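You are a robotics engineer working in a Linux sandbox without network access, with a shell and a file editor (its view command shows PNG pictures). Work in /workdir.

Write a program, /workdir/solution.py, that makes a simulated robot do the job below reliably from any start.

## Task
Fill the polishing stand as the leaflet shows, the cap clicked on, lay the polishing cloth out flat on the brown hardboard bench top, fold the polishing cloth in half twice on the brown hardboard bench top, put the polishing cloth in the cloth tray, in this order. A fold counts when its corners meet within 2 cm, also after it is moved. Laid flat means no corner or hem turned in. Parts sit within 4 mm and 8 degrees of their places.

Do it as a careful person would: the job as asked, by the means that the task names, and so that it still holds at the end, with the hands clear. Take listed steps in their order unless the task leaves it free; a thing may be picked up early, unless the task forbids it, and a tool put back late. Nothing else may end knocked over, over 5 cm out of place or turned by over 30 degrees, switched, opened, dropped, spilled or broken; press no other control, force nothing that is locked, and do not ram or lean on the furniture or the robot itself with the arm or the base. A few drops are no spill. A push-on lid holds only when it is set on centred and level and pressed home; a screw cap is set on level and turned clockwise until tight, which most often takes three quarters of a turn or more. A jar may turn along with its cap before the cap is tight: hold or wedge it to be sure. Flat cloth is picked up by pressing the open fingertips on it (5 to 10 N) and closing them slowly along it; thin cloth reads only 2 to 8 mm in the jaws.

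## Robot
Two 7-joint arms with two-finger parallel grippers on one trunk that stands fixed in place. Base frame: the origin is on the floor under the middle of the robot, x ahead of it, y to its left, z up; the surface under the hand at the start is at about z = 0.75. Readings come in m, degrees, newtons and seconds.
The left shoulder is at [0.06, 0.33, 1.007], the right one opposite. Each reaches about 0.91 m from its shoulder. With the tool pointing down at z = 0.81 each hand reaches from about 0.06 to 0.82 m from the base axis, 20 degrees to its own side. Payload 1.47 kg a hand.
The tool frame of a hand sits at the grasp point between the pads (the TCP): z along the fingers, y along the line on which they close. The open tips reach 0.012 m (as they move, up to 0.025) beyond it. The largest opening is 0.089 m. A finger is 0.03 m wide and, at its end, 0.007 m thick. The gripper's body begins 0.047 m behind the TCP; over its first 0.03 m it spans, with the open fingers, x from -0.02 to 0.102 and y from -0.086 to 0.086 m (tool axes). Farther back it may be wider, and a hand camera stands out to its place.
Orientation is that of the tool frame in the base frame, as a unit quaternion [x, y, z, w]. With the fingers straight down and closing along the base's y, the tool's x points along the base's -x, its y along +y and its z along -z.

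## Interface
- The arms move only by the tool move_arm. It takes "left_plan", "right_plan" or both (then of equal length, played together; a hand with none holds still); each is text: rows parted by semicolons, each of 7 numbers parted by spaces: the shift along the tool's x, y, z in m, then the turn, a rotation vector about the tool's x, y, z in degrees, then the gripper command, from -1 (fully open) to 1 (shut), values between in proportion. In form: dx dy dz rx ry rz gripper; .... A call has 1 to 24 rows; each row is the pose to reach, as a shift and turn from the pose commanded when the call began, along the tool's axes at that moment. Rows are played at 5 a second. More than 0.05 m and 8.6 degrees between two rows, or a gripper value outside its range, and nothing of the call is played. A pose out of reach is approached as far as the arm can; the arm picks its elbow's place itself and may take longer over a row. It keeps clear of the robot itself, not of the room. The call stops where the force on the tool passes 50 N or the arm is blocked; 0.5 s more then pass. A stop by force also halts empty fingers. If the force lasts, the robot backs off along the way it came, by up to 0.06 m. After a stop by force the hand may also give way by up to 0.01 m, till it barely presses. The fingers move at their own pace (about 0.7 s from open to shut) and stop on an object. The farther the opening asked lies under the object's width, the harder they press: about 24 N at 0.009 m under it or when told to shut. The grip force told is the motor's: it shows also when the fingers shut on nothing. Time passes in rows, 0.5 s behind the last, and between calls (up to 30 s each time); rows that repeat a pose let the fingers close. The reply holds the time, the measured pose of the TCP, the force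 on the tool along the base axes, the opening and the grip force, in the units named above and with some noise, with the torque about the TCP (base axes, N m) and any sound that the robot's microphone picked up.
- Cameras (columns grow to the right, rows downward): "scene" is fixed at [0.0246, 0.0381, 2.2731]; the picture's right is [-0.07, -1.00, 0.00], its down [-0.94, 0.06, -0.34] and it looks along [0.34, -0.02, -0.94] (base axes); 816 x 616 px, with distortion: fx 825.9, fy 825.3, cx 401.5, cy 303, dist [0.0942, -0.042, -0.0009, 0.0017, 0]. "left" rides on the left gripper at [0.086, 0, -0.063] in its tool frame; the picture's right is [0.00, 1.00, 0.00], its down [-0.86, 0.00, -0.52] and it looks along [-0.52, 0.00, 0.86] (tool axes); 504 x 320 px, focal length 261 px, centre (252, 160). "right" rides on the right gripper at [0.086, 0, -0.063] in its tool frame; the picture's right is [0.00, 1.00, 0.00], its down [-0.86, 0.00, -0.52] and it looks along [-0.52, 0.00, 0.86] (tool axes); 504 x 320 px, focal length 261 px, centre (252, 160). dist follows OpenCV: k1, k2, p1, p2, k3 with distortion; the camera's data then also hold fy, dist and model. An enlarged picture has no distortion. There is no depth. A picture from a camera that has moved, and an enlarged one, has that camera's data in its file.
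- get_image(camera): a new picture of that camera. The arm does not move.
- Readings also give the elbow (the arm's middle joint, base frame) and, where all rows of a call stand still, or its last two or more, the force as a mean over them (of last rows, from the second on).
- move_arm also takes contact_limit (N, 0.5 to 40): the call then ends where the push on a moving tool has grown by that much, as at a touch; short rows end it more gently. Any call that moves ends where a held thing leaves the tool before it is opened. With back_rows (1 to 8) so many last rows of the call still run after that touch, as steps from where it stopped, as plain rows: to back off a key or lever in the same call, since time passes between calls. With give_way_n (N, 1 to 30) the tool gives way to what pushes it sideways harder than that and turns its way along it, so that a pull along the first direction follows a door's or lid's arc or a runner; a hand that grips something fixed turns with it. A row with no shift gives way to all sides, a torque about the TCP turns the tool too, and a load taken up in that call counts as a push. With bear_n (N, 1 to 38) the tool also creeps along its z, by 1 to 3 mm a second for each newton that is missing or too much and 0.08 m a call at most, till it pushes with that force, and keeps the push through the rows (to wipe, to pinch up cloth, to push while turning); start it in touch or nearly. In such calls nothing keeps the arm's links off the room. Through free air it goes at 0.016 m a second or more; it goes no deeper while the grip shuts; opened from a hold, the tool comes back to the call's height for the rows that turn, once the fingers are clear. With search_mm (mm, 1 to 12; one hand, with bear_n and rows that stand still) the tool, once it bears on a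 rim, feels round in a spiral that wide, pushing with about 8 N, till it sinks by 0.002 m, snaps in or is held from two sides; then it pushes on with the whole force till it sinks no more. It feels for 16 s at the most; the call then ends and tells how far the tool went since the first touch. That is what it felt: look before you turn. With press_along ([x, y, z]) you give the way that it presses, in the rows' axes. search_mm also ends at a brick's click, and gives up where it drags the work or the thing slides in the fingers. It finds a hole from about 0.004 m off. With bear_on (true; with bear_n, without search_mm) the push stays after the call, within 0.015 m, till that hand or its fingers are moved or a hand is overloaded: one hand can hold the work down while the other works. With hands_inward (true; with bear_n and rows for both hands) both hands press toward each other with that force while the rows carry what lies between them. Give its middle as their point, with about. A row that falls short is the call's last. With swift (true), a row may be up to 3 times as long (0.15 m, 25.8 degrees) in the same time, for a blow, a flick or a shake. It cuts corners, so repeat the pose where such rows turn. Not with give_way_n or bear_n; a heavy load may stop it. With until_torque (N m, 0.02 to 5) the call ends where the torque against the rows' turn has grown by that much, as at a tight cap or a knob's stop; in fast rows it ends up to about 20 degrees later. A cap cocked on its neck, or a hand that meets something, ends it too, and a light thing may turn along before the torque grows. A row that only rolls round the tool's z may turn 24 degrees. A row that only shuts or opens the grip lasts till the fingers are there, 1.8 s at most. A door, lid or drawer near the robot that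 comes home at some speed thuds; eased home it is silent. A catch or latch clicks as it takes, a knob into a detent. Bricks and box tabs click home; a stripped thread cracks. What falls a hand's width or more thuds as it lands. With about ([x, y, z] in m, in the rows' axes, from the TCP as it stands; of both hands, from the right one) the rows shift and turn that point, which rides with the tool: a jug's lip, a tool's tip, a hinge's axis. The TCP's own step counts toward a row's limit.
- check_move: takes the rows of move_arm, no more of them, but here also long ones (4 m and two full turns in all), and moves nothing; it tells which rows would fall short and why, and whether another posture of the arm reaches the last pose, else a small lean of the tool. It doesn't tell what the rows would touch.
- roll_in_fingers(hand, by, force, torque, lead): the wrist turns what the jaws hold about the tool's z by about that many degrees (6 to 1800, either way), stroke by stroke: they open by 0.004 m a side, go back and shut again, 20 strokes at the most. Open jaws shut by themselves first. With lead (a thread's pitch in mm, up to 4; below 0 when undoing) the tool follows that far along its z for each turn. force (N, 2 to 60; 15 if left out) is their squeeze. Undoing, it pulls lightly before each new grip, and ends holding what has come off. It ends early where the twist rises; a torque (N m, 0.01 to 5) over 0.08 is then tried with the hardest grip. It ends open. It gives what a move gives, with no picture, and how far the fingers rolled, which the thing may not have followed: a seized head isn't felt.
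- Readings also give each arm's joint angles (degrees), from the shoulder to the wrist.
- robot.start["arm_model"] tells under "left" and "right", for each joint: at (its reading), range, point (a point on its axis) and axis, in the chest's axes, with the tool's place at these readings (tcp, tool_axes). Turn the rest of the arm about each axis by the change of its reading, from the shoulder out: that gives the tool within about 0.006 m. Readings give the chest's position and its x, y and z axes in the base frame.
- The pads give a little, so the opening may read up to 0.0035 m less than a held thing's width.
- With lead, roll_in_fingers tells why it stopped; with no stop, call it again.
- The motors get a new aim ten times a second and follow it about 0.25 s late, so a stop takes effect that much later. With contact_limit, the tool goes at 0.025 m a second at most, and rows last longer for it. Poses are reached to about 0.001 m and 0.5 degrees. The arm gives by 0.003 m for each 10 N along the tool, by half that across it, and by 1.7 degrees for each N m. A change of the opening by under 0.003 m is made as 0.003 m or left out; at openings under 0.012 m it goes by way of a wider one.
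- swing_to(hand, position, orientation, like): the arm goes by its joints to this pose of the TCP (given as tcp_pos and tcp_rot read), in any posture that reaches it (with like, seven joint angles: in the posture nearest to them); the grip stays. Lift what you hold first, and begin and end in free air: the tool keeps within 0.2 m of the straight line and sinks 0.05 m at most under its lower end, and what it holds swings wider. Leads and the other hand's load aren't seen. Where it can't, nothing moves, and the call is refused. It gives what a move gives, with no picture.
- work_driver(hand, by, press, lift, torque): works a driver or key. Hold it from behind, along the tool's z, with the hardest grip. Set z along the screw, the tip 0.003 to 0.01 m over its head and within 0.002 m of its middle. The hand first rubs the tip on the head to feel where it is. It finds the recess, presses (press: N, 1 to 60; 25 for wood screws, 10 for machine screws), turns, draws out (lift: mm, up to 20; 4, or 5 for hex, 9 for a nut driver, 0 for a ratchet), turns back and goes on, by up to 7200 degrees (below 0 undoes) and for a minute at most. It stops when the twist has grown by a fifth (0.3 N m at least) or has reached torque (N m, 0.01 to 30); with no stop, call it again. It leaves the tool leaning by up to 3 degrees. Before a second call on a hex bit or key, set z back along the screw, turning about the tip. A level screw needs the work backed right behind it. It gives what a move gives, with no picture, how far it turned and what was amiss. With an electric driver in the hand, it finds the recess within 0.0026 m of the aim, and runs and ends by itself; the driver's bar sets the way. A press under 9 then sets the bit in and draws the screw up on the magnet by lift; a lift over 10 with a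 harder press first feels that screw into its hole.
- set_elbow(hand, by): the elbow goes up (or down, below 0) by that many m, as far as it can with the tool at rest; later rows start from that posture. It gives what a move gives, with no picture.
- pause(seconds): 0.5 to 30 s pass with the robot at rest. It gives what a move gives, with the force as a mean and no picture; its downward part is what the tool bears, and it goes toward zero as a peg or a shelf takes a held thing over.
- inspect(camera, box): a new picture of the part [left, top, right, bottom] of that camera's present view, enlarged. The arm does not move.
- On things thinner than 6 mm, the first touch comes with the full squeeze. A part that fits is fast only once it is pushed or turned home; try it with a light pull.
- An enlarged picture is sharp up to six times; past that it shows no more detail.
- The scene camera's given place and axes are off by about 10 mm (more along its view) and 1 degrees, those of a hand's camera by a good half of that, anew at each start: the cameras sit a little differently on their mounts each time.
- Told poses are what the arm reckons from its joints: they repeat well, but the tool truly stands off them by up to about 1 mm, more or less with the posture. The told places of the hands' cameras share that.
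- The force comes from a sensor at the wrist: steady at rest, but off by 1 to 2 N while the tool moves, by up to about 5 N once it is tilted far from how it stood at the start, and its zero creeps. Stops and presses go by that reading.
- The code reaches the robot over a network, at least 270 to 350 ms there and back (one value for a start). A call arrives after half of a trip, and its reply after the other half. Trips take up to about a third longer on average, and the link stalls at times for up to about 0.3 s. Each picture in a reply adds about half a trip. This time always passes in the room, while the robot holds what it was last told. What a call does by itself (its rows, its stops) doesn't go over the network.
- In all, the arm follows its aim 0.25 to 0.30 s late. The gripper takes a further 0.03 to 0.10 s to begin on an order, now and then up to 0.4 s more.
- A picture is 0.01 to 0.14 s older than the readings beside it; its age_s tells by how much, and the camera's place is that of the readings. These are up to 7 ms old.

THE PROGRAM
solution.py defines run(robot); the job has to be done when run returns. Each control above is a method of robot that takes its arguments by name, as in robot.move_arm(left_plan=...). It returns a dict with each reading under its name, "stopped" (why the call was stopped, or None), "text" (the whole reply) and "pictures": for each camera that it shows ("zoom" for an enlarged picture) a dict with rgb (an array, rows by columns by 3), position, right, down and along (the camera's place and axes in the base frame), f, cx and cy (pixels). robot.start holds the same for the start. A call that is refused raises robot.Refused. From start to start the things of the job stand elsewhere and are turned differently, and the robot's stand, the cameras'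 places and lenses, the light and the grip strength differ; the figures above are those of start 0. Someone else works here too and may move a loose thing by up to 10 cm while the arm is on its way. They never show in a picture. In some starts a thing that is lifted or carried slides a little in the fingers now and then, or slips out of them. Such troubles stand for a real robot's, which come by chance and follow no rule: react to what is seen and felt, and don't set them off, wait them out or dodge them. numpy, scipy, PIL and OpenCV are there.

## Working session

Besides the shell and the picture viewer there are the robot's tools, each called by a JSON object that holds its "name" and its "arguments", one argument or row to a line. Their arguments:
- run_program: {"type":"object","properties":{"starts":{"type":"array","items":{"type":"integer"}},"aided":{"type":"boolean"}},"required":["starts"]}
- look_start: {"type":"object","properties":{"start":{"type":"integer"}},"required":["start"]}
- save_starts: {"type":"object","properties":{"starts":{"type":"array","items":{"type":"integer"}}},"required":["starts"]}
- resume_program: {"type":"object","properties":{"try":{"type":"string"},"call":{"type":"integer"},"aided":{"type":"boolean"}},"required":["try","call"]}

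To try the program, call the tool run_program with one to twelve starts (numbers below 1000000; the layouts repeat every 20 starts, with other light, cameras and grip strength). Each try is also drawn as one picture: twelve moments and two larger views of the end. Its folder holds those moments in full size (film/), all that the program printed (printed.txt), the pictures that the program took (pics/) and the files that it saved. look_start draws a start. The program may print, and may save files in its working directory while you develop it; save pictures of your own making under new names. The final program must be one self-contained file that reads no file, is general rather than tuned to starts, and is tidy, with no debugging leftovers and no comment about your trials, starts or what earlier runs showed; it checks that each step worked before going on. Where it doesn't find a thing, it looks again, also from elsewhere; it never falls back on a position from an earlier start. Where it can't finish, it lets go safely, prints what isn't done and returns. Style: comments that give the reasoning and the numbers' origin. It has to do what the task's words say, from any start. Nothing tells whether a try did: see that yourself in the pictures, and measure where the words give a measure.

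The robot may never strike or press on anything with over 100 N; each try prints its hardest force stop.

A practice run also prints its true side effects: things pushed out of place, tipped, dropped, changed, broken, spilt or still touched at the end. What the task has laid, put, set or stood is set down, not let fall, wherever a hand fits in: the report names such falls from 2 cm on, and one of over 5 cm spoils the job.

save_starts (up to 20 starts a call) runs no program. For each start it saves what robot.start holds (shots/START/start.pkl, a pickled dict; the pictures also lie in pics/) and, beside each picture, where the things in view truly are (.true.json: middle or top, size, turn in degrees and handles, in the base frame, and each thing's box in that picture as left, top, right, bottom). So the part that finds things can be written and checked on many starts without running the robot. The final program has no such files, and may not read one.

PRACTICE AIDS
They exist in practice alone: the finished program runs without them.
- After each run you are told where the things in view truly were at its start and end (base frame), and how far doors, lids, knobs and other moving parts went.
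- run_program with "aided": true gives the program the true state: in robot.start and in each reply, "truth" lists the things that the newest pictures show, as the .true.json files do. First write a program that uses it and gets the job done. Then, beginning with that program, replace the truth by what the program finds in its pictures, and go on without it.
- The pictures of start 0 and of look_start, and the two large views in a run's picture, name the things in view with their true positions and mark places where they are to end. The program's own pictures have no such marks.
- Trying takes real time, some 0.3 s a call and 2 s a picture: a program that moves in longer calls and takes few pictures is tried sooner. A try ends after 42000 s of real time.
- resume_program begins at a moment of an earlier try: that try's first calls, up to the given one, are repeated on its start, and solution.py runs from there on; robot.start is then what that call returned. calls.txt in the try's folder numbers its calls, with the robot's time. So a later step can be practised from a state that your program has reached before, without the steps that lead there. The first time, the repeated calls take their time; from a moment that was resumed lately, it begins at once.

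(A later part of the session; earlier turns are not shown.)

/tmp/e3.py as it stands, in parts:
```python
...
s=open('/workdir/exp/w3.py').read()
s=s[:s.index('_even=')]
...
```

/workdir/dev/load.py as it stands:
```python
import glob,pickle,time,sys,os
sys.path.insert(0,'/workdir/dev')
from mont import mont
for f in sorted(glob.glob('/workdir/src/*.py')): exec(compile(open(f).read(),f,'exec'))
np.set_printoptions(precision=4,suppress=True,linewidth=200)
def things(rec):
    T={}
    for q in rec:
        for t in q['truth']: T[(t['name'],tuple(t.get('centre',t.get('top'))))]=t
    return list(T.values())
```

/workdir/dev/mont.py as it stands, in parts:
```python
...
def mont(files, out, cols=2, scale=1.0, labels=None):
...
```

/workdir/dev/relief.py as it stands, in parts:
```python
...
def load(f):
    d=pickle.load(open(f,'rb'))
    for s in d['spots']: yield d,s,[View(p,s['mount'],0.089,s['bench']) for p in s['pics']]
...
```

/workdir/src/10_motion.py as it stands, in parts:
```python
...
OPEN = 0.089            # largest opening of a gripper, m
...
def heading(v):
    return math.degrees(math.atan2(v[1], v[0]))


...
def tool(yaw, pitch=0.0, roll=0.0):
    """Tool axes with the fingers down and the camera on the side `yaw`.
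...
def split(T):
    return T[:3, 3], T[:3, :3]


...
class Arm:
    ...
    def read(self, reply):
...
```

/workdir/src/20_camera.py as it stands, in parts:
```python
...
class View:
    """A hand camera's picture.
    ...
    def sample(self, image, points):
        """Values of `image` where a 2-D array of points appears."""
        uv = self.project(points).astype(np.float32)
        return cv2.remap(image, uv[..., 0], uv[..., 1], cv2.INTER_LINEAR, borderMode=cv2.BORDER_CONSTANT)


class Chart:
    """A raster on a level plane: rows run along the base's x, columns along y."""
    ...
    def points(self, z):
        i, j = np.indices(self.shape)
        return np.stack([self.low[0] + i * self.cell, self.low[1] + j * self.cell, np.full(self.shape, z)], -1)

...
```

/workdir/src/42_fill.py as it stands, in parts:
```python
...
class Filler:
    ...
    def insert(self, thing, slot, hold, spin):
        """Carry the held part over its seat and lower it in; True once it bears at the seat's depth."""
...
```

View /workdir/runs/106_start209/film.png

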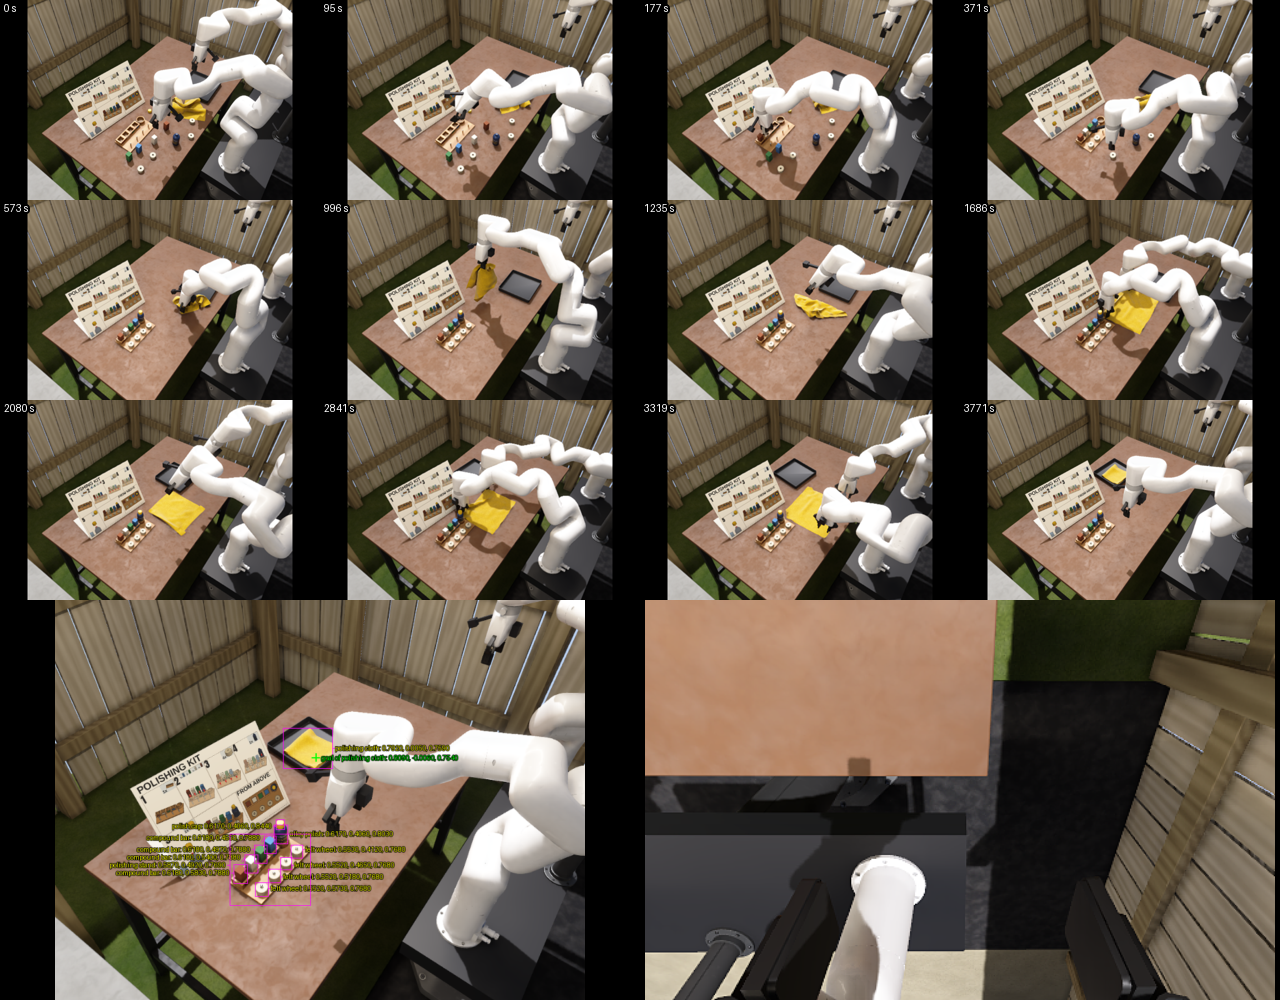

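```bash
cd /workdir && cat src/42_fill.py
```

```text
# ----------------------------------------------------------------------------
# Filling the stand
# ----------------------------------------------------------------------------

# Height of the fingertips over a part's foot: low on the part, yet clear of the
# pocket's or the ring's rim when it is set down.
GRIP_HEIGHT = {**dict.fromkeys(BARS, 0.030), WHEEL: 0.004, BOTTLE: 0.033, CAP: 0.004}
# How far a part goes down from the first touch of its seat.
DEPTH = {**dict.fromkeys(BARS, BLOCK_TOP - PLATE_TOP), WHEEL: PEG_TOP - PLATE_TOP,
         BOTTLE: RING_TOP - PLATE_TOP, CAP: BOTTLE.height - CAP_SEAT}
BOTTLE_BODY = 0.063     # the height up to which the bottle has its full width
RELEASE = 0.009         # how much wider than a part the fingers open to let it go
RIGHTING = (60, 45, 30, 15, 0, -15, -30, -45)    # pitches; beyond these the wrist or the camera comes too low
SLID = (0.0001, 0.0005, 0.003, 0, 0.01, 0)       # slack of a carried part in the tool's axes: it may slide down


class Grasp:
    """A way to grip a part: the tool's pose in the part's frame and the opening to come down with.

    cost: what it is worth, in m of room, to avoid it; rest: the part's axes after righting it.
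    """

    def __init__(self, cost, pose, opening, rest=None):
        self.cost, self.pose, self.opening, self.rest = cost, pose, opening, rest
        self.room = 0.0


class Filler:
    """The left hand's work on the parts. A part's `hold` is its pose in the tool frame."""

    def __init__(self, kit):
        self.kit, self.rig, self.arm, self.z = kit, kit.rig, kit.arm, kit.z
        self.missed = []                   # the tool's poses in grasps that have failed
        self.unsighted = set()             # slots that were once not seen where they should be

    def fill(self):
        """Put all parts in their places; after any setback, everything is looked at anew."""
        kit, setbacks = self.kit, 0
        if self.draw_cloth_away(kit.loose):
            kit.survey(15)
        for _ in range(5 * len(LEAFLET)):
            if kit.wanted and self.step():
                continue
            if not kit.wanted:
                clicked = self.rig.snapped or self.press_cap()
                kit.check_stand()
                if clicked and not kit.wanted:
                    return
            setbacks += 1
            if setbacks > 14:
                break
            self.rise()
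            kit.survey(15 * (setbacks % 3 - 1))
            # A part that is not to be seen may lie behind the cloth or against it.
            hidden = sum(thing.rating > SURE for thing in kit.loose) < len(kit.wanted) and setbacks % 3 == 0
            if self.draw_cloth_away([kit.stand] if hidden else kit.loose, hidden):
                kit.survey(15 * (setbacks % 3 - 1))
        raise Trouble("the %s is not home" % LEAFLET[min(kit.wanted, default=CAP_SLOT)][0].name)

    def step(self):
        """Stand up a fallen part that can be got at, or else put one in its place; False if that fails."""
        kit = self.kit
        self.rig.unwind(self.arm)
        fallen = [thing for thing in kit.loose if not kit.stands(thing)]
        ready = sorted(((thing, slot) for slot in kit.wanted for thing in kit.loose
                        if thing.shape is LEAFLET[slot][0] and kit.stands(thing)
                        and (slot != CAP_SLOT or BOTTLE_SLOT in kit.placed)), key=lambda entry: entry[0].rating < SURE)
        # What is doubtful or hemmed in waits until the parts that are at hand have been cleared away.
        waits = any(thing.rating > SURE for thing, _ in ready)
        for thing in fallen:
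            grasp = self.righting_grasp(thing)
            if grasp and (grasp.room > 0.001 and thing.rating > 0.35 or not waits):
                log("== right", thing.shape.name, self.rig.reply["clock"])  #D
                return self.stand_up(thing)
        for thing, slot in ready:
            if self.plain_grasp(thing):
                log("==", thing.shape.name, slot, self.rig.reply["clock"])  #D
                return self.place(thing, slot)
        return False

    def draw_cloth_away(self, things, anyhow=False):
        """Lift the heap's near side and draw it to the right, if it crowds one of these things; False if not.

        Fingers that take a part within 0.02 m of the heap could catch a hem with it.
        """
        kit, rig, arm = self.kit, self.rig, self.arm
        foot = kit.cloth[kit.cloth[:, 2] < self.z + 0.008, :2]
        if not things or len(foot) < 300:
            return False
        gaps = spatial.cKDTree(np.concatenate([thing.cloud for thing in things])[:, :2]).query(foot)[0]
        log("  cloth gap %.0f" % (1000 * gaps.min()))  #D
        if gaps.min() > 0.02 and not anyhow or foot[gaps.argmin(), 1] < kit.stand.T[1, 3] - 0.36:
            return False
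        hands = Hands(rig, kit.bench, kit.rigid())
        # The foot's points lie 4 mm apart, so a spot with cloth all round it has some 150 within 0.028 m.
        inner = spatial.cKDTree(foot).query_ball_point(foot, 0.028, return_length=True) > 130
        spots = sorted(foot[inner], key=lambda xy: math.dist(xy, foot[gaps.argmin()]))[::3]
        for xy, yaw in itertools.product(spots, (-90, -45, 0)):
            R = tool(yaw)
            if hands.room(at(xy, self.z + tip_reach(0.05)), R, 0.05) > 0.02 and 0 in hands.pitches_for(arm, xy, yaw, 0.05):
                break
        else:
            return False
        log("== draw cloth", xy, yaw)  #D
        rig.travel({arm: (at(xy, self.z + HOVER), R, 0.05)}, self.z + HOVER)
        hands.pinch({arm: xy}, {arm: np.zeros(2)})
        if arm.grip == 0 and arm.width > ONE_LAYER:
            hands.shift({arm: [(at(-right * Y, up), None) for right, up in ((0.02, 0.04), (0.07, 0.08), (0.12, 0.06), (0.13, 0.02))]})
        hands.withdraw([arm], 0.05)
        return True

    def rise(self):
        self.rig.go(self.arm, at(self.arm.p, max(self.z + HOVER, self.arm.p[2] + 0.02)), step=0.015)

    def holds(self, shape):
        return abs(self.arm.width + 0.0005 - shape.width) < 0.004

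    # Choosing a grasp

    def roomiest(self, thing, grasps):
        """The grasp in reach that has the most room for its cost, or None; 12 mm are room enough."""
        points, best, chosen = self.kit.obstacles(thing.middle, thing), -1.0, None
        for grasp, failed in itertools.product(grasps, self.missed):
            apart = np.linalg.inv(failed) @ thing.T @ grasp.pose
            if np.linalg.norm(apart[:3, 3]) < 0.012 and np.trace(apart[:3, :3]) > 2.85:       # turned by under 22 degrees
                grasp.cost += 0.01
        for grasp in sorted(grasps, key=lambda grasp: grasp.cost):
            if 0.012 - grasp.cost <= best:
                break
            p, R = split(thing.T @ grasp.pose)
            grasp.room = clearance(hand_boxes(grasp.opening) + finger_boxes(thing.shape.width)[:4], p, R, points)
            # Touching something at all is worse than any cost.
            merit = min(grasp.room, 0.012) - grasp.cost - 0.02 * (grasp.room < 0.001)
            if merit > best and self.arm.passes(p, R, points) and self.arm.reaches(at(p, self.z + HOVER), R):
                best, chosen = merit, grasp
        return chosen

    def plain_grasp(self, thing):
        """For a part that stands: square and central, unless reach or neighbours call for a lean, shift or rise."""
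        shape, grasps = thing.shape, []
        for yaw, pitch in itertools.product(range(0, 360, shape.symmetry or 15), (0, 15, -15, 30)):
            R = tool(yaw, pitch)
            tip = UP * (GRIP_HEIGHT[shape] + 0.01 + 0.016 * abs(math.sin(math.radians(pitch)))) + 0.01 * R[:, 2]
            for shift, rise, play in itertools.product((0, 0.007, -0.007), (0, 0.012, 0.019) if shape.height > 0.05 else (0,),
                                                       (0.020, 0.012, 0.008)):
                cost = 2e-4 * abs(pitch) + 0.4 * abs(shift) + 0.2 * rise - 0.15 * play
                pose = frame(tip - tip_reach(shape.width) * R[:, 2] + at(direction(yaw) * shift, rise), R)
                grasps.append(Grasp(cost + 2e-5 * abs(self.arm.twist(*split(thing.T @ pose))), pose, shape.width + play))
        return self.roomiest(thing, grasps)

    def righting_grasp(self, thing):
        """For a fallen part: across it, so that pitching the hand sets it upright.

        Where that cannot be done in one go, the part is first laid on its side in the open.
        """
        shape, grasps = thing.shape, []
        for T in [thing.T] if shape in (BOTTLE, CAP) else [thing.T, thing.upended]:
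            axis = T[:3, 2]
            level = abs(axis[2]) > (0.9 if shape.symmetry else 0.98)
            yaws = heading(T[:, 0] if level else axis) + np.arange(0, 360, (shape.symmetry or 45) if level else 180)
            for yaw, pitch, goal in itertools.product(yaws, RIGHTING, (0, 90, -90)):
                tilt = heading([axis[2], axis[:2] @ direction(yaw)])
                swing = wrap(tilt - goal)
                if RIGHTING[-1] - 5 <= pitch + swing <= RIGHTING[0] + 5 and (goal == 0 or abs(tilt) > 45):
                    grasps += self.swinging_grasps(thing, tool(yaw, pitch), swing,
                                                   5e-5 * abs(pitch + swing / 2 - 10) + 0.012 * abs(goal / 90))
        return self.roomiest(thing, grasps)

    def swinging_grasps(self, thing, R, swing, cost):
        """The grasps with the tool's axes R that keep the hand off the bench both before and after a swing."""
        shape, grasps, swung = thing.shape, [], turn(R[:, 1], swing)
        boxes, tip, length = hand_boxes(shape.width), tip_reach(shape.width), min(shape.height, BOTTLE_BODY)
        spine = moved(thing.T, np.linspace([0, 0, 0], [0, 0, length], 20)) - thing.middle
        cloud = thing.cloud[::3] - thing.middle
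        for ahead, rise in itertools.product(np.arange(-0.044, 0.045, 0.002), np.arange(-0.004, 0.022, 0.002)):
            p = at(ahead * unit(R[:2, 0]), rise) - (tip - 0.012) * R[:, 2]
            local = (spine - p) @ R
            covered = length * np.mean((np.abs(local[:, 0]) < 0.014) & (np.abs(local[:, 2] - tip + 0.018) < 0.017))
            # The pads must cover 5 mm of the part's axis; it may be let go 3 mm over the bench.
            if (covered > 0.005 and lowest(boxes, thing.middle + p, R) > self.z + 0.0015
                    and lowest(boxes, swung @ p, swung @ R) > (cloud @ swung[2]).min() - 0.002
                    and clearance(boxes[6:], p, R, cloud) > 0.002):
                grasps += [Grasp(cost - 0.4 * min(covered, 0.02) + 0.1 * abs(local[:, 0].mean()) - 0.15 * play,
                                 np.linalg.inv(thing.T) @ frame(thing.middle + p, R), shape.width + play,
                                 swung @ thing.T[:3, :3]) for play in (0.020, 0.012)]
        grasps.sort(key=lambda grasp: grasp.cost)
        return grasps[:120:3] + grasps[120::7]

    # Picking up

    def hover(self, thing):
        """Look at a part from above its grasp, and from the sides if in doubt; False if it is not there."""
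        views, grasp = [], self.plain_grasp(thing)
        p, axes = split(thing.T @ grasp.pose)
        p = at(p, self.z + HOVER)
        for aside in (0, 70, -70):
            R = turn(UP, aside) @ axes
            if self.arm.reaches(p, R):
                self.rig.travel({self.arm: (p, R, max(grasp.opening, 0.055))}, p[2])
                views.append(self.rig.look(self.arm))
                rating = self.kit.refit(thing, views)
                if rating > 0.65 or rating < 0.1:
                    break
        if rating <= 0.4:
            self.kit.phantoms.append(thing)
        elif thing.shape is CAP and self.kit.gapes(thing, views[-1]):
            thing.T = thing.upended
        return rating > 0.4

    def take(self, thing, grasp):
        """Go down over a part and grip it; returns its hold, or None."""
        rig, arm, shape = self.rig, self.arm, thing.shape
        p, R = split(thing.T @ grasp.pose)
        above = max(self.z + HOVER, self.z + 0.12 - lowest(hand_boxes(grasp.opening), at(p, 0), R))
        rig.travel({arm: (at(p, above), R, grasp.opening)}, above)
        # With the fingertips 12 mm over it, a last look: it may have been moved meanwhile.
        over = thing.cloud[:, 2].max() + 0.012 - lowest(finger_boxes(grasp.opening), p, R)
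        stop = rig.go(arm, p + UP * over, R, step=0.01)
        slack = ON_BENCH if self.kit.stands(thing) else (0.002, 0.002, 0, 0, 0, 0.02)
        if not stop and self.kit.refit(thing, [rig.look(arm)], slack) > 0.3:
            p, R = split(thing.T @ grasp.pose)
            rig.follow({arm: [(at(p, arm.p[2]), R, None), (p, R, None)]}, 0.005, contact_limit=4)
            log("  down", (arm.p - p) * 1000)  #D
            if arm.p[2] < p[2] + 0.003:
                rig.set_grip(arm, 0.0, 2)
                log("  held %.4f" % arm.width, arm.force)  #D
                if self.holds(shape):
                    # The pads centre the part between them and turn a bar square to themselves.
                    hold = np.linalg.inv(arm.pose) @ thing.T
                    hold = frame([0, -moved(hold, shape.waist)[1], 0]) @ hold
                    hold[:3, :3] = grasp.pose[:3, :3].T
                    return hold
                rig.set_grip(arm, grasp.opening)
        self.missed.append(frame(p, R))
        self.rise()
        return None

    def measure_hold(self, shape, hold, view, slack):
        """Where a picture shows the part in the fingers; `slack` is in the tool's axes."""
        guesses = [view.tool @ frame([0, 0, slid]) @ hold for slid in ((0, 0.004, 0.008, 0.013) if slack[2] else (0,))]
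        T, rating = best_pose(shape, guesses, [view], slack, axes=view.tool[:3, :3])
        seen = np.linalg.inv(view.tool) @ T
        log("  hold %.2f" % rating, (moved(seen, [0, 0, 0]) - hold[:3, 3]) * 1000, rotvec(seen[:3, :3] @ hold[:3, :3].T)[1])  #D
        return seen if rating > 0.4 else hold

    # Carrying and setting down

    def carry(self, thing, hold, goal):
        """Bring the held part to a pose; returns its hold there, or None if it is lost or does not get there."""
        for _ in range(3):
            stop = self.rig.follow({self.arm: self.low_way(thing, hold, *split(goal @ np.linalg.inv(hold)))}, 0.02)
            log("  carried", stop, self.arm.width, self.arm.p)  #D
            if not self.holds(thing.shape):
                break
            if not stop:
                return hold
            hold = self.measure_hold(thing.shape, hold, self.rig.look(self.arm), SLID)
        return None

    def low_way(self, thing, hold, p, R):
        """The way for a held part, no higher over things than need be: should it slip, it falls little."""
        arm, points = self.arm, self.kit.obstacles(None, thing)
        held = moved(hold, thing.shape.points)
        boxes = hand_boxes(thing.shape.width) + [(held.min(axis=0), held.max(axis=0))]
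        # A part that slides down in the fingers must still pass over things.
        slid = np.array(boxes[-1]) + [0, 0, 0.008]
        way, heights = self.skirting([(arm.p, arm.R)] + arm.route(p, R, 0.015), points), []
        for place, axes in way:
            z = self.z + 0.014 - lowest(boxes, at(place, 0.0), axes)
            while z < self.z + 0.2 and clearance(boxes + [slid], at(place, z), axes, points) < 0.011:
                z += 0.004
            heights.append(z)
        heights[0], heights[-1] = max(heights[0], arm.p[2] + 0.012), max(heights[-1], p[2])
        # The arm follows late and cuts corners, so it rises two rows early, and by ramps.
        heights = ndimage.maximum_filter1d(heights, 5)
        steps = np.arange(len(way))
        heights = (heights - 0.012 * np.abs(steps - steps[:, None])).max(axis=1)
        rows = [(at(place, z), axes, None) for (place, axes), z in zip(way, heights)]
        return rows[:1] + rows + [(p, R, None)]

    def skirting(self, way, points):
        """The way, bowed to one side if that keeps it over bare bench, where a part that slips is easily taken again."""
        arm, ground = self.arm, spatial.cKDTree(points[:, :2])
        places, ways = np.array([place for place, _ in way]), []
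        bow = np.outer(np.sin(np.linspace(0, math.pi, len(way))) ** 0.7, at(left_of(unit(places[-1] - places[0])), 0))
        for aside in (0, 0.03, -0.03, 0.06, -0.06, 0.09, -0.09, 0.12, -0.12):
            xy = (places + aside * bow)[:, :2]
            steps, reach = np.linalg.norm(np.diff(xy, axis=0), axis=1), np.linalg.norm(xy - arm.shoulder, axis=1)
            over = np.clip(1.5 - ground.query(xy[1:])[0] / 0.04, 0, 1)
            if not aside or (self.kit.bench.margin(xy[1:-1] if len(xy) > 2 else xy) > 0.05 and steps.max() < 0.03
                             and min(0.24, *reach[[0, -1]]) <= reach.min() and reach.max() <= max(0.65, *reach[[0, -1]])):
                ways.append((steps @ (1 + 3 * over), aside))
        log("  bow", min(ways))  #D
        return [(place + min(ways)[1] * shift, axes) for (place, axes), shift in zip(way, bow)]

    def free_pose(self, thing, hold, rest):
        """A pose for the held part on the open bench near the hand, with its axes `rest` turned as need be."""
        kit, arm, shape = self.kit, self.arm, thing.shape
        points = kit.obstacles(None, thing)
        spots = kit.bench.chart.points(0)[::10, ::10, :2][kit.bench.clear[::10, ::10] > 0]
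        spots = spots[kit.bench.chart.lookup(kit.bench.inland, spots) > 0.05]
        # A part that is laid on its side needs room for the pitched hand, and is best righted from across the arm.
        upright = rest[2, 2] > 0.7
        aim = 0 if upright else wrap(arm.azimuth(arm.p) + 90 - heading(rest[:, 2]), 180)
        crowding = np.maximum(0, (0.06 if upright else 0.1) - spatial.cKDTree(points[:, :2]).query(spots)[0])
        cost = (np.linalg.norm(spots - arm.p[:2], axis=1) + 10 * crowding
                + 3 * np.maximum(0, np.abs(np.linalg.norm(spots - arm.shoulder, axis=1) - 0.45) - 0.12))
        for xy, yaw in itertools.product(spots[np.argsort(cost)[:40]], sorted(range(-150, 181, 30), key=abs)):
            axes = turn(UP, aim + yaw) @ rest
            pose = frame(at(xy - axes[:2] @ shape.waist, self.z - (shape.points @ axes[2]).min(initial=0)), axes)
            p, R = split(pose @ np.linalg.inv(hold))
            if (clearance(hand_boxes(shape.width + 0.02), p, R, points) > 0.012
                    and arm.passes(p, R, points) and arm.reaches(at(p, self.z + HOVER), R)):
                thing.T = pose
                grasp = None if upright else self.righting_grasp(thing)
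                if upright or grasp and abs(grasp.rest[2, 2]) > 0.7:
                    return pose
        raise Trouble("there is no room to set the %s down" % shape.name)

    def set_aside(self, thing, hold, rest):
        """Set the held part down on the open bench; False if it is lost on the way."""
        rig, arm = self.rig, self.arm
        pose = self.free_pose(thing, hold, rest)
        arrived = self.carry(thing, hold, frame(0.016 * UP) @ pose) is not None
        if self.holds(thing.shape):
            self.let_go(arm.p[2] - self.z if not arrived else 0.022, thing.shape.width + 2 * RELEASE)
        return arrived

    def let_go(self, drop, opening):
        """Go down until the hand or its load touches, then open and rise."""
        self.rig.go(self.arm, self.arm.p - drop * UP, step=0.003, contact_limit=3)
        self.rig.set_grip(self.arm, opening, 2)
        self.rise()

    def stand_up(self, thing):
        """Grip a fallen part and set it down upright on the open bench."""
        if not self.kit.examine(thing):
            return False
        if self.kit.stands(thing):
            return True
        grasp = self.righting_grasp(thing)
        for _ in range(2):
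            if grasp and grasp.room < 0.001 and self.make_room(thing, grasp):
                grasp = self.righting_grasp(thing) if self.kit.examine(thing) else None
        hold = self.take(thing, grasp) if grasp else None
        if hold is None:
            return False
        log("  righting room %.4f pitch %.0f" % (grasp.room, math.degrees(math.asin(-self.arm.R[2, 0]))))  #D
        if grasp.rest[2, 2] < -0.7:
            hold = Thing(thing.shape, hold).upended
        return self.set_aside(thing, hold, turn(UP, heading(grasp.rest[:, 0])) if abs(grasp.rest[2, 2]) > 0.7 else grasp.rest)

    def make_room(self, thing, grasp):
        """Set aside an upright part that is in the way of a grasp, be it home already; False if none can be taken."""
        kit, (p, R) = self.kit, split(thing.T @ grasp.pose)
        for other in kit.parts:
            if other is thing or other.tilt > 5 or clearance(hand_boxes(grasp.opening), p, R, other.cloud) > 0.002:
                continue
            grip = self.plain_grasp(other)
            log("  make room", other.shape.name, grip and grip.room)  #D
            hold = self.take(other, grip) if grip and grip.room > 0.0005 else None
            if hold is not None:
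                kit.loose += [kit.placed.pop(slot) for slot in list(kit.placed) if kit.placed[slot] is other]
                self.rig.go(self.arm, self.arm.p + UP * (DEPTH[other.shape] + 0.005), step=0.008)
                return self.set_aside(other, hold, turn(UP, heading(other.T[:, 0])))
        return False

    # Putting in

    def place(self, thing, slot):
        """Pick up a part that stands on the bench and put it in its slot."""
        if not self.hover(thing):
            return False
        if not self.kit.stands(thing):
            return True
        grasp = self.plain_grasp(thing)
        hold = self.take(thing, grasp) if grasp else None
        if hold is None:
            return False
        # One picture cannot tell a shift across the pads from one along them. While the
        # part stands on the bench only the first is open; later only sliding down is.
        hold = self.measure_hold(thing.shape, hold, self.rig.look(self.arm), (0.002, 0.0005, 0, 0, 0, 0))
        axes, spin = thing.T[:3, :3], self.best_release(thing, slot, hold)
        if spin is None or not self.insert(thing, slot, hold, spin):
            if self.holds(thing.shape):
                self.set_aside(thing, hold, axes)
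            return False
        self.rig.set_grip(self.arm, thing.shape.width + RELEASE)
        self.rig.go(self.arm, at(self.arm.p, max(self.z + HOVER, self.arm.p[2] + 0.04)), step=0.015)
        thing.T = self.kit.seat(slot) @ spin
        if self.kit.refit(thing, [self.rig.look(self.arm)], (0.002, 0.002, 0.001, 0, 0, 0.1)) < 0.3:
            return False
        self.kit.loose.remove(thing)
        self.kit.placed[slot] = thing
        return True

    def best_release(self, thing, slot, hold):
        """The turn of the part in its seat that leaves the opened hand the most room; None if out of reach."""
        shape, seat = thing.shape, self.kit.seat(slot)
        points = self.kit.obstacles(seat[:3, 3], thing, self.kit.placed.get(BOTTLE_SLOT) if shape is CAP else None)
        points = points[points[:, 2] > seat[2, 3] + 0.001]
        options = []
        for yaw in range(0, 360, shape.symmetry or 15):
            spin = frame([0, 0, 0], turn(UP, yaw))
            p, R = split(seat @ spin @ np.linalg.inv(hold))
            if self.arm.reaches(p, R) and self.arm.reaches(p + 0.05 * UP, R):
                room = clearance(hand_boxes(shape.width + RELEASE), p, R, points)
                options.append((min(room, 0.006) - 1e-5 * abs(self.arm.twist(p, R)), spin))
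        return max(options, key=lambda option: option[0], default=(0, None))[1]

    def insert(self, thing, slot, hold, spin):
        """Carry the held part over its seat and lower it in; True once it bears at the seat's depth."""
        rig, arm, kit, shape = self.rig, self.arm, self.kit, thing.shape

        def pose(over):
            return split(frame(UP * over) @ kit.seat(slot) @ spin @ np.linalg.inv(hold))

        hold = self.carry(thing, hold, frame(UP * (DEPTH[shape] + 0.014)) @ kit.seat(slot) @ spin)
        for search in (4, 7, 10) if hold is not None else ():
            view = rig.look(arm)
            hold = self.measure_hold(shape, hold, view, SLID)
            thing.T = view.tool @ hold
            # If a survey has since borne the seat out, a poor sight of it was the picture's fault.
            if not kit.sight_seat(view.without([thing]), slot) and slot not in self.unsighted:
                self.unsighted.add(slot)
                return False
            rig.go(arm, *pose(DEPTH[shape] + 0.005), step=0.01)
            touched = rig.go(arm, *pose(-0.007), step=0.003, contact_limit=4)
            log("  inserted over %.4f" % (arm.p[2] - pose(0)[0][2]), arm.force, bool(touched))  #D
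            if not touched and arm.force[2] < 1:
                # Nothing is there: the stand has been moved.
                return False
            if arm.p[2] - pose(0)[0][2] > 0.005 and self.holds(shape):
                # It stands on the rim: feel round for the way in. The cap needs up to 35 N.
                rig.stay([arm], 3, bear_n=36 if shape is CAP else 8, search_mm=search,
                         press_along=[float(x) for x in -arm.R[2]])
                log("  searched", rig.reply["stopped"], rig.reply.get("heard"), (arm.p - pose(0)[0]) * 1000, arm.force)  #D
            if not self.holds(shape) or arm.p[2] - pose(0)[0][2] < 0.005:
                return True
            rig.go(arm, *pose(DEPTH[shape] + 0.014), step=0.01)
        return False

    def press_cap(self):
        """Press on the cap with the shut fingertips, harder and harder; True if it is home."""
        rig, arm, seat = self.rig, self.arm, self.kit.seat(CAP_SLOT)
        top = moved(self.kit.placed[CAP_SLOT].T, [0, 0, CAP.height]) + UP * tip_reach(0)
        rig.travel({arm: (top + UP * 0.03, tool(heading(arm.R[:, 0])), 0.0)}, top[2] + 0.03)
        rig.go(arm, top + UP * 0.012, step=0.008)
        rig.go(arm, top - UP * 0.006, step=0.002, contact_limit=3)
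        log("  cap touch", arm.tip[2] - self.z, arm.force)  #D
        for force, rows in ((15, 6), (36, 6), (38, 15)):
            if not rig.snapped:
                rig.stay([arm], rows, bear_n=force)
        rig.stay([arm], 6, bear_n=5)
        proud = arm.tip[2] - seat[2, 3] - CAP.height
        log("  cap snapped", rig.snapped, "proud %.1f" % (1000 * proud))  #D
        rig.go(arm, arm.p + UP * 0.04, step=0.015)
        # Should the click have gone unheard, the height still tells a cap that is home from a cocked one.
        return rig.snapped or proud < 0.002
```

```bash
cd /workdir; ls runs/106_start209/pics | tail -3; cat runs/106_start209/pics/000_right.json | cut -c1-600; echo; ls runs/106_start209/film; cat dev/mont.py; python3 - <<'E'
L=[l.split() for l in open('/workdir/runs/106_start209/calls.txt')]
n=0
for l in L:
    if l[3] in('get_image','inspect'):
        n+=1
        if 1200<float(l[1])<2150 and l[3]=='get_image': print('%d:%s@%.0f'%(n,l[0],float(l[1])),end=' ')
print(n)
E
```

```text
988_right.png
990_right.json
990_right.png
{"position": [0.3744, 0.0404, 1.105], "right": [0.0015, 1.0, -0.0004], "down": [0.8559, -0.001, 0.5171], "along": [0.5171, -0.0012, -0.8559], "f": 260.8, "cx": 252.0, "cy": 160.0, "age_s": 0.039}

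00_0s.png
01_95s.png
02_177s.png
03_371s.png
04_573s.png
05_996s.png
06_1235s.png
07_1686s.png
08_2080s.png
09_2841s.png
10_3319s.png
11_3771s.png
import sys, cv2, numpy as np
def mont(files, out, cols=2, scale=1.0, labels=None):
    ims=[cv2.imread(f) if isinstance(f,str) else f for f in files]
    ims=[cv2.resize(i,None,fx=scale,fy=scale,interpolation=cv2.INTER_AREA if scale<1 else cv2.INTER_CUBIC) if scale!=1 else i.copy() for i in ims]
    h=max(i.shape[0] for i in ims); w=max(i.shape[1] for i in ims)
    rows=(len(ims)+cols-1)//cols
    M=np.zeros((rows*h,cols*w,3),np.uint8)
    for k,i in enumerate(ims):
        if labels: cv2.putText(i,str(labels[k]),(5,18),0,0.55,(0,0,0),3); cv2.putText(i,str(labels[k]),(5,18),0,0.55,(0,255,255),1)
        M[k//cols*h:k//cols*h+i.shape[0],k%cols*w:k%cols*w+i.shape[1]]=i
    cv2.imwrite(out,M)
if __name__=='__main__':
    import os
    fs=sys.argv[4:]
    mont(fs,sys.argv[1],int(sys.argv[2]),float(sys.argv[3]),[os.path.basename(f)[:-4] for f in fs])
136:491@1204 137:499@1226 138:500@1226 139:505@1240 140:514@1267 141:515@1268 142:517@1277 143:529@1301 144:530@1302 145:532@1310 146:542@1339 147:543@1340 148:545@1346 149:556@1375 150:557@1376 151:561@1391 152:572@1426 153:573@1426 154:575@1433 155:586@1466 156:587@1467 157:589@1473 158:604@1509 159:605@1510 160:607@1517 161:619@1549 162:620@1550 163:623@1562 164:635@1594 165:636@1594 166:638@1601 167:649@1631 168:650@1632 169:652@1638 170:665@1674 171:666@1675 172:668@1682 173:680@1712 174:681@1713 175:683@1719 176:696@1755 177:697@1756 178:699@1760 179:707@1775 180:708@1776 181:710@1782 182:717@1796 183:718@1796 184:720@1802 185:732@1833 186:733@1834 187:735@1840 188:749@1874 189:750@1874 190:753@1882 191:763@1914 192:764@1914 193:766@1923 194:780@1959 195:781@1960 196:783@1966 197:794@1999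 198:795@1999 199:797@2006 200:810@2040 201:811@2041 202:813@2048 203:825@2081 204:826@2081 205:828@2088 206:838@2118 207:839@2119 208:841@2124 440
```

```bash
cd /workdir && python3 - <<'E'
import sys,os,json; sys.path.insert(0,'dev')
from mont import mont
d='runs/106_start209/pics/'
ns=[500,515,530,543,557,573,587,605,620,636,650,666,681,697,708,718,733,750,764,781]
fs=[d+'%03d_right.png'%n for n in ns]
print([os.path.exists(f) for f in fs].count(False))
mont(fs,'/tmp/m.png',5,0.6,ns)
E
```

```text
16[ WARN:0@0.009] global loadsave.cpp:275 findDecoder imread_('runs/106_start209/pics/500_right.png'): can't open/read file: check file path/integrity
[ WARN:0@0.009] global loadsave.cpp:275 findDecoder imread_('runs/106_start209/pics/515_right.png'): can't open/read file: check file path/integrity
[ WARN:0@0.009] global loadsave.cpp:275 findDecoder imread_('runs/106_start209/pics/530_right.png'): can't open/read file: check file path/integrity
[ WARN:0@0.009] global loadsave.cpp:275 findDecoder imread_('runs/106_start209/pics/543_right.png'): can't open/read file: check file path/integrity
[ WARN:0@0.009] global loadsave.cpp:275 findDecoder imread_('runs/106_start209/pics/557_right.png'): can't open/read file: check file path/integrity
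[ WARN:0@0.009] global loadsave.cpp:275 findDecoder imread_('runs/106_start209/pics/573_right.png'): can't open/read file: check file path/integrity
[ WARN:0@0.015] global loadsave.cpp:275 findDecoder imread_('runs/106_start209/pics/605_right.png'): can't open/read file: check file path/integrity
[ WARN:0@0.015] global loadsave.cpp:275 findDecoder imread_('runs/106_start209/pics/620_right.png'): can't open/read file: check file path/integrity
[ WARN:0@0.015] global loadsave.cpp:275 findDecoder imread_('runs/106_start209/pics/636_right.png'): can't open/read file: check file path/integrity
[ WARN:0@0.015] global loadsave.cpp:275 findDecoder imread_('runs/106_start209/pics/650_right.png'): can't open/read file: check file path/integrity
[ WARN:0@0.015] global loadsave.cpp:275 findDecoder imread_('runs/106_start209/pics/666_right.png'): can't open/read file: check file path/integrity
[ WARN:0@0.025] global loadsave.cpp:275 findDecoder imread_('runs/106_start209/pics/708_right.png'): can't open/read file: check file path/integrity
[ WARN:0@0.025] global loadsave.cpp:275 findDecoder imread_('runs/106_start209/pics/718_right.png'): can't open/read file: check file path/integrity
[ WARN:0@0.025] global loadsave.cpp:275 findDecoder imread_('runs/106_start209/pics/733_right.png'): can't open/read file: check file path/integrity
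[ WARN:0@0.025] global loadsave.cpp:275 findDecoder imread_('runs/106_start209/pics/750_right.png'): can't open/read file: check file path/integrity
[ WARN:0@0.025] global loadsave.cpp:275 findDecoder imread_('runs/106_start209/pics/764_right.png'): can't open/read file: check file path/integrity
Traceback (most recent call last):
  File "<stdin>", line 7, in <module>
  File "/workdir/dev/mont.py", line 4, in mont
    ims=[cv2.resize(i,None,fx=scale,fy=scale,interpolation=cv2.INTER_AREA if scale<1 else cv2.INTER_CUBIC) if scale!=1 else i.copy() for i in ims]
         ~~~~~~~~~~^^^^^^^^^^^^^^^^^^^^^^^^^^^^^^^^^^^^^^^^^^^^^^^^^^^^^^^^^^^^^^^^^^^^^^^^^^^^^^^^^^^^^^^
cv2.error: OpenCV(4.12.0) /io/opencv/modules/imgproc/src/resize.cpp:4208: error: (-215:Assertion failed) !ssize.empty() in function 'resize'
```

View /tmp/m.png

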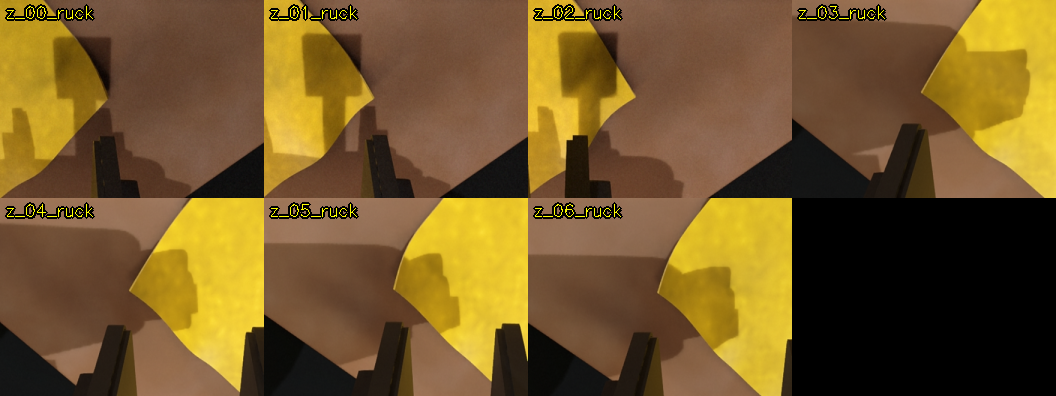

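```bash
cd /workdir && python3 - <<'E'
import sys,os,json,glob; sys.path.insert(0,'dev')
from mont import mont
d='runs/106_start209/'
fs=sorted(glob.glob(d+'pics/*.png'),key=lambda f:int(os.path.basename(f).split('_')[0]))[3:]
L=[l.split() for l in open(d+'calls.txt')]; C=[(int(l[0]),float(l[1])) for l in L if l[3] in('get_image','inspect')]
print(len(fs),len(C),[os.path.basename(f) for f in fs[136:140]],C[136:140])
sel=[(f,c) for f,c in zip(fs,C) if 1200<c[1]<2000 and 'right' in f and json.load(open(f[:-3]+'json'))['position'][2]>1.15]
mont([f for f,c in sel],'/tmp/m209.png',5,0.6,['%d@%.0f'%c for f,c in sel])
E
```

```text
440 440 ['552_left.png', '553_right.png', '559_left.png', '568_left.png'] [(499, 1225.5), (500, 1226.0), (505, 1240.0), (514, 1267.4)]
```

View /tmp/m209.png

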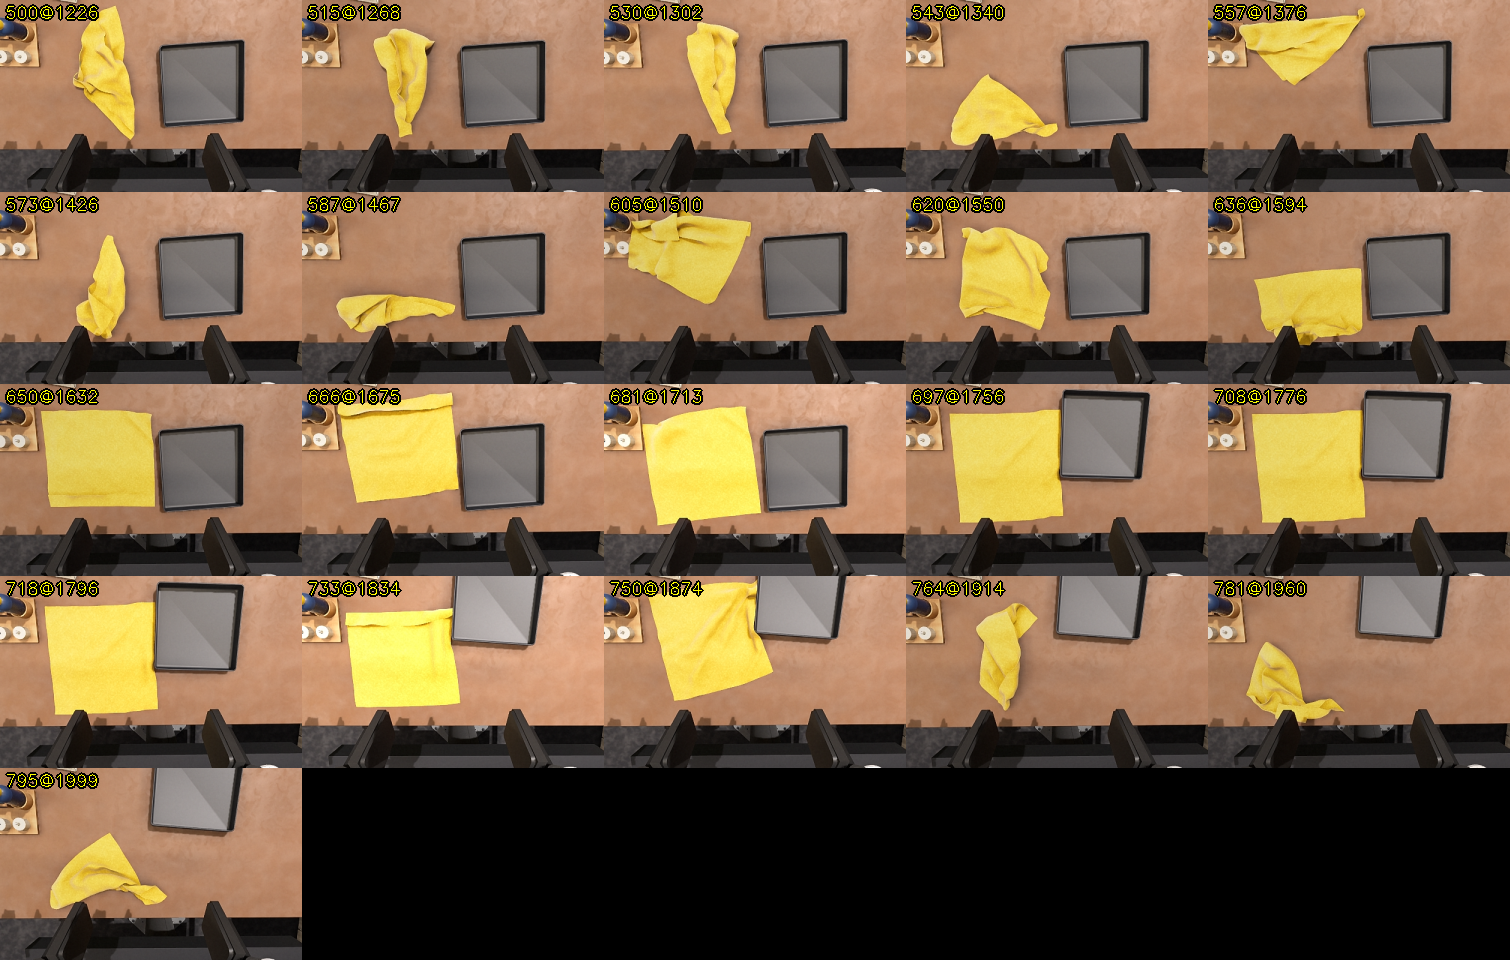

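```bash
cd /workdir && sed -n '681,750p' runs/106_start209/calls.txt | awk '{printf "%s@%s%s ",$1,$2,($4=="move_arm"?"":":"$4)}'; echo; cat > dev/seq.py <<'E'
"""the pictures of an unaided try by call number"""
exec(open('/workdir/dev/load.py').read())
import json
log=lambda *a:None
def seq(run):
    d='/workdir/runs/%s/'%run
    fs=sorted(glob.glob(d+'pics/*.png'),key=lambda f:int(os.path.basename(f).split('_')[0]))[3:]
    C=[int(l.split()[0]) for l in open(d+'calls.txt') if l.split()[3] in('get_image','inspect')]
    return dict(zip(C,fs))
def pic(f):
    p=json.load(open(f[:-3]+'json')); p['rgb']=cv2.imread(f)[...,::-1].copy(); return p
E
cat > /tmp/t.py <<'E'
exec(open('/workdir/dev/seq.py').read())
S=seq('106_start209'); ims=[]
ch=Chart([0.25,-0.15],[0.85,0.40],0.001)
for n in (681,697,718,733):
    v=View(pic(S[n]),np.zeros(6),OPEN,None); im=v.sample(v.rgb,ch.points(0.752))[...,::-1].copy()[::-1,::-1].copy()
    for x in np.arange(0.3,0.85,0.1): cv2.line(im,(0,int((0.85-x)*1000)),(12,int((0.85-x)*1000)),(0,0,255),2)
    cv2.line(im,(350,0),(350,600),(255,0,0),1); ims.append(im)
mont(ims,'/tmp/m209.png',4,0.65,[681,697,718,733])
for n in (683,699,710,720,735):
    p=pic(S[n]); v=View(p,np.zeros(6),OPEN,None); print(n,S[n][-9:],v.tool[:3,3],'yaw %.0f'%heading(v.tool[:3,0]),v.tool[:3,2])
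E
python3 /tmp/t.py; grep -h -E "^site|^tray" runs/105_start189/log.txt | head -3; grep -n -E "^tray|stroke" runs/105_start189/log.txt | head -20
```

```text
681@1713.0:get_image 682@1718.6 683@1719.0:get_image 684@1721.4 685@1723.5 686@1726.2 687@1728.0 688@1731.6 689@1736.2 690@1737.5 691@1740.2 692@1742.1 693@1746.7 694@1750.4:swing_to 695@1754.8 696@1755.2:get_image 697@1755.7:get_image 698@1759.8 699@1760.1:get_image 700@1762.6 701@1764.6 702@1765.9 703@1767.8 704@1770.6 705@1773.9 706@1774.9 707@1775.3:get_image 708@1775.8:get_image 709@1781.2 710@1781.5:get_image 711@1784.0 712@1786.1 713@1787.4 714@1789.2 715@1792.7 716@1795.2 717@1795.6:get_image 718@1796.1:get_image 719@1801.8 720@1802.1:get_image 721@1804.6 722@1806.6 723@1809.3 724@1812.0 725@1815.4 726@1819.9 727@1821.2 728@1824.7 729@1826.3 730@1828.3 731@1833.0 732@1833.4:get_image 733@1833.9:get_image 734@1839.5 735@1839.8:get_image 736@1843.1 737@1845.1 738@1847.8 739@1849.6 740@1853.3 741@1857.9 742@1859.5 743@1862.2 744@1864.2 745@1865.5 746@1867.5 747@1868.7 748@1873.5 749@1873.8:get_image 750@1874.4:get_image 
683 right.png [0.3579 0.0468 0.8473] yaw 91 [ 0.0367 -0.0057 -0.9993]
699 right.png [0.3473 0.0566 0.8485] yaw 0 [ 0.0037  0.0007 -1.    ]
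710 right.png [0.6132 0.0652 0.8493] yaw 0 [-0.003   0.0007 -1.    ]
720 right.png [0.3433 0.0464 0.8486] yaw 91 [ 0.0338 -0.05   -0.9982]
735 right.png [0.362  0.0472 0.8483] yaw 97 [ 0.0343 -0.0011 -0.9994]
tray [ 0.47   -0.0845] 3.584170824578008 0.7395711292205129
site [0.4966 0.2054] [0.   0.05] -1.043682332268385
tray [ 0.4696 -0.0882] 3.7218117685340864 0.7996576826185735
201:tray [ 0.47   -0.0845] 3.584170824578008 0.7395711292205129
268:   stroke 65
269:   stroke 45
278:   stroke 0
279:   stroke 55
288:   stroke 0
289:   stroke 60
298:   stroke 45
312:   stroke 65
318:tray [ 0.4696 -0.0882] 3.7218117685340864 0.7996576826185735
327:tray [ 0.4693 -0.0818] 3.802579220551231 0.7560387956234343
464:   stroke 0
465:   stroke 55
474:   stroke 0
475:   stroke 55
512:   stroke 65
526:   stroke 65
582:   stroke 0
583:   stroke 60
593:   stroke 0
```

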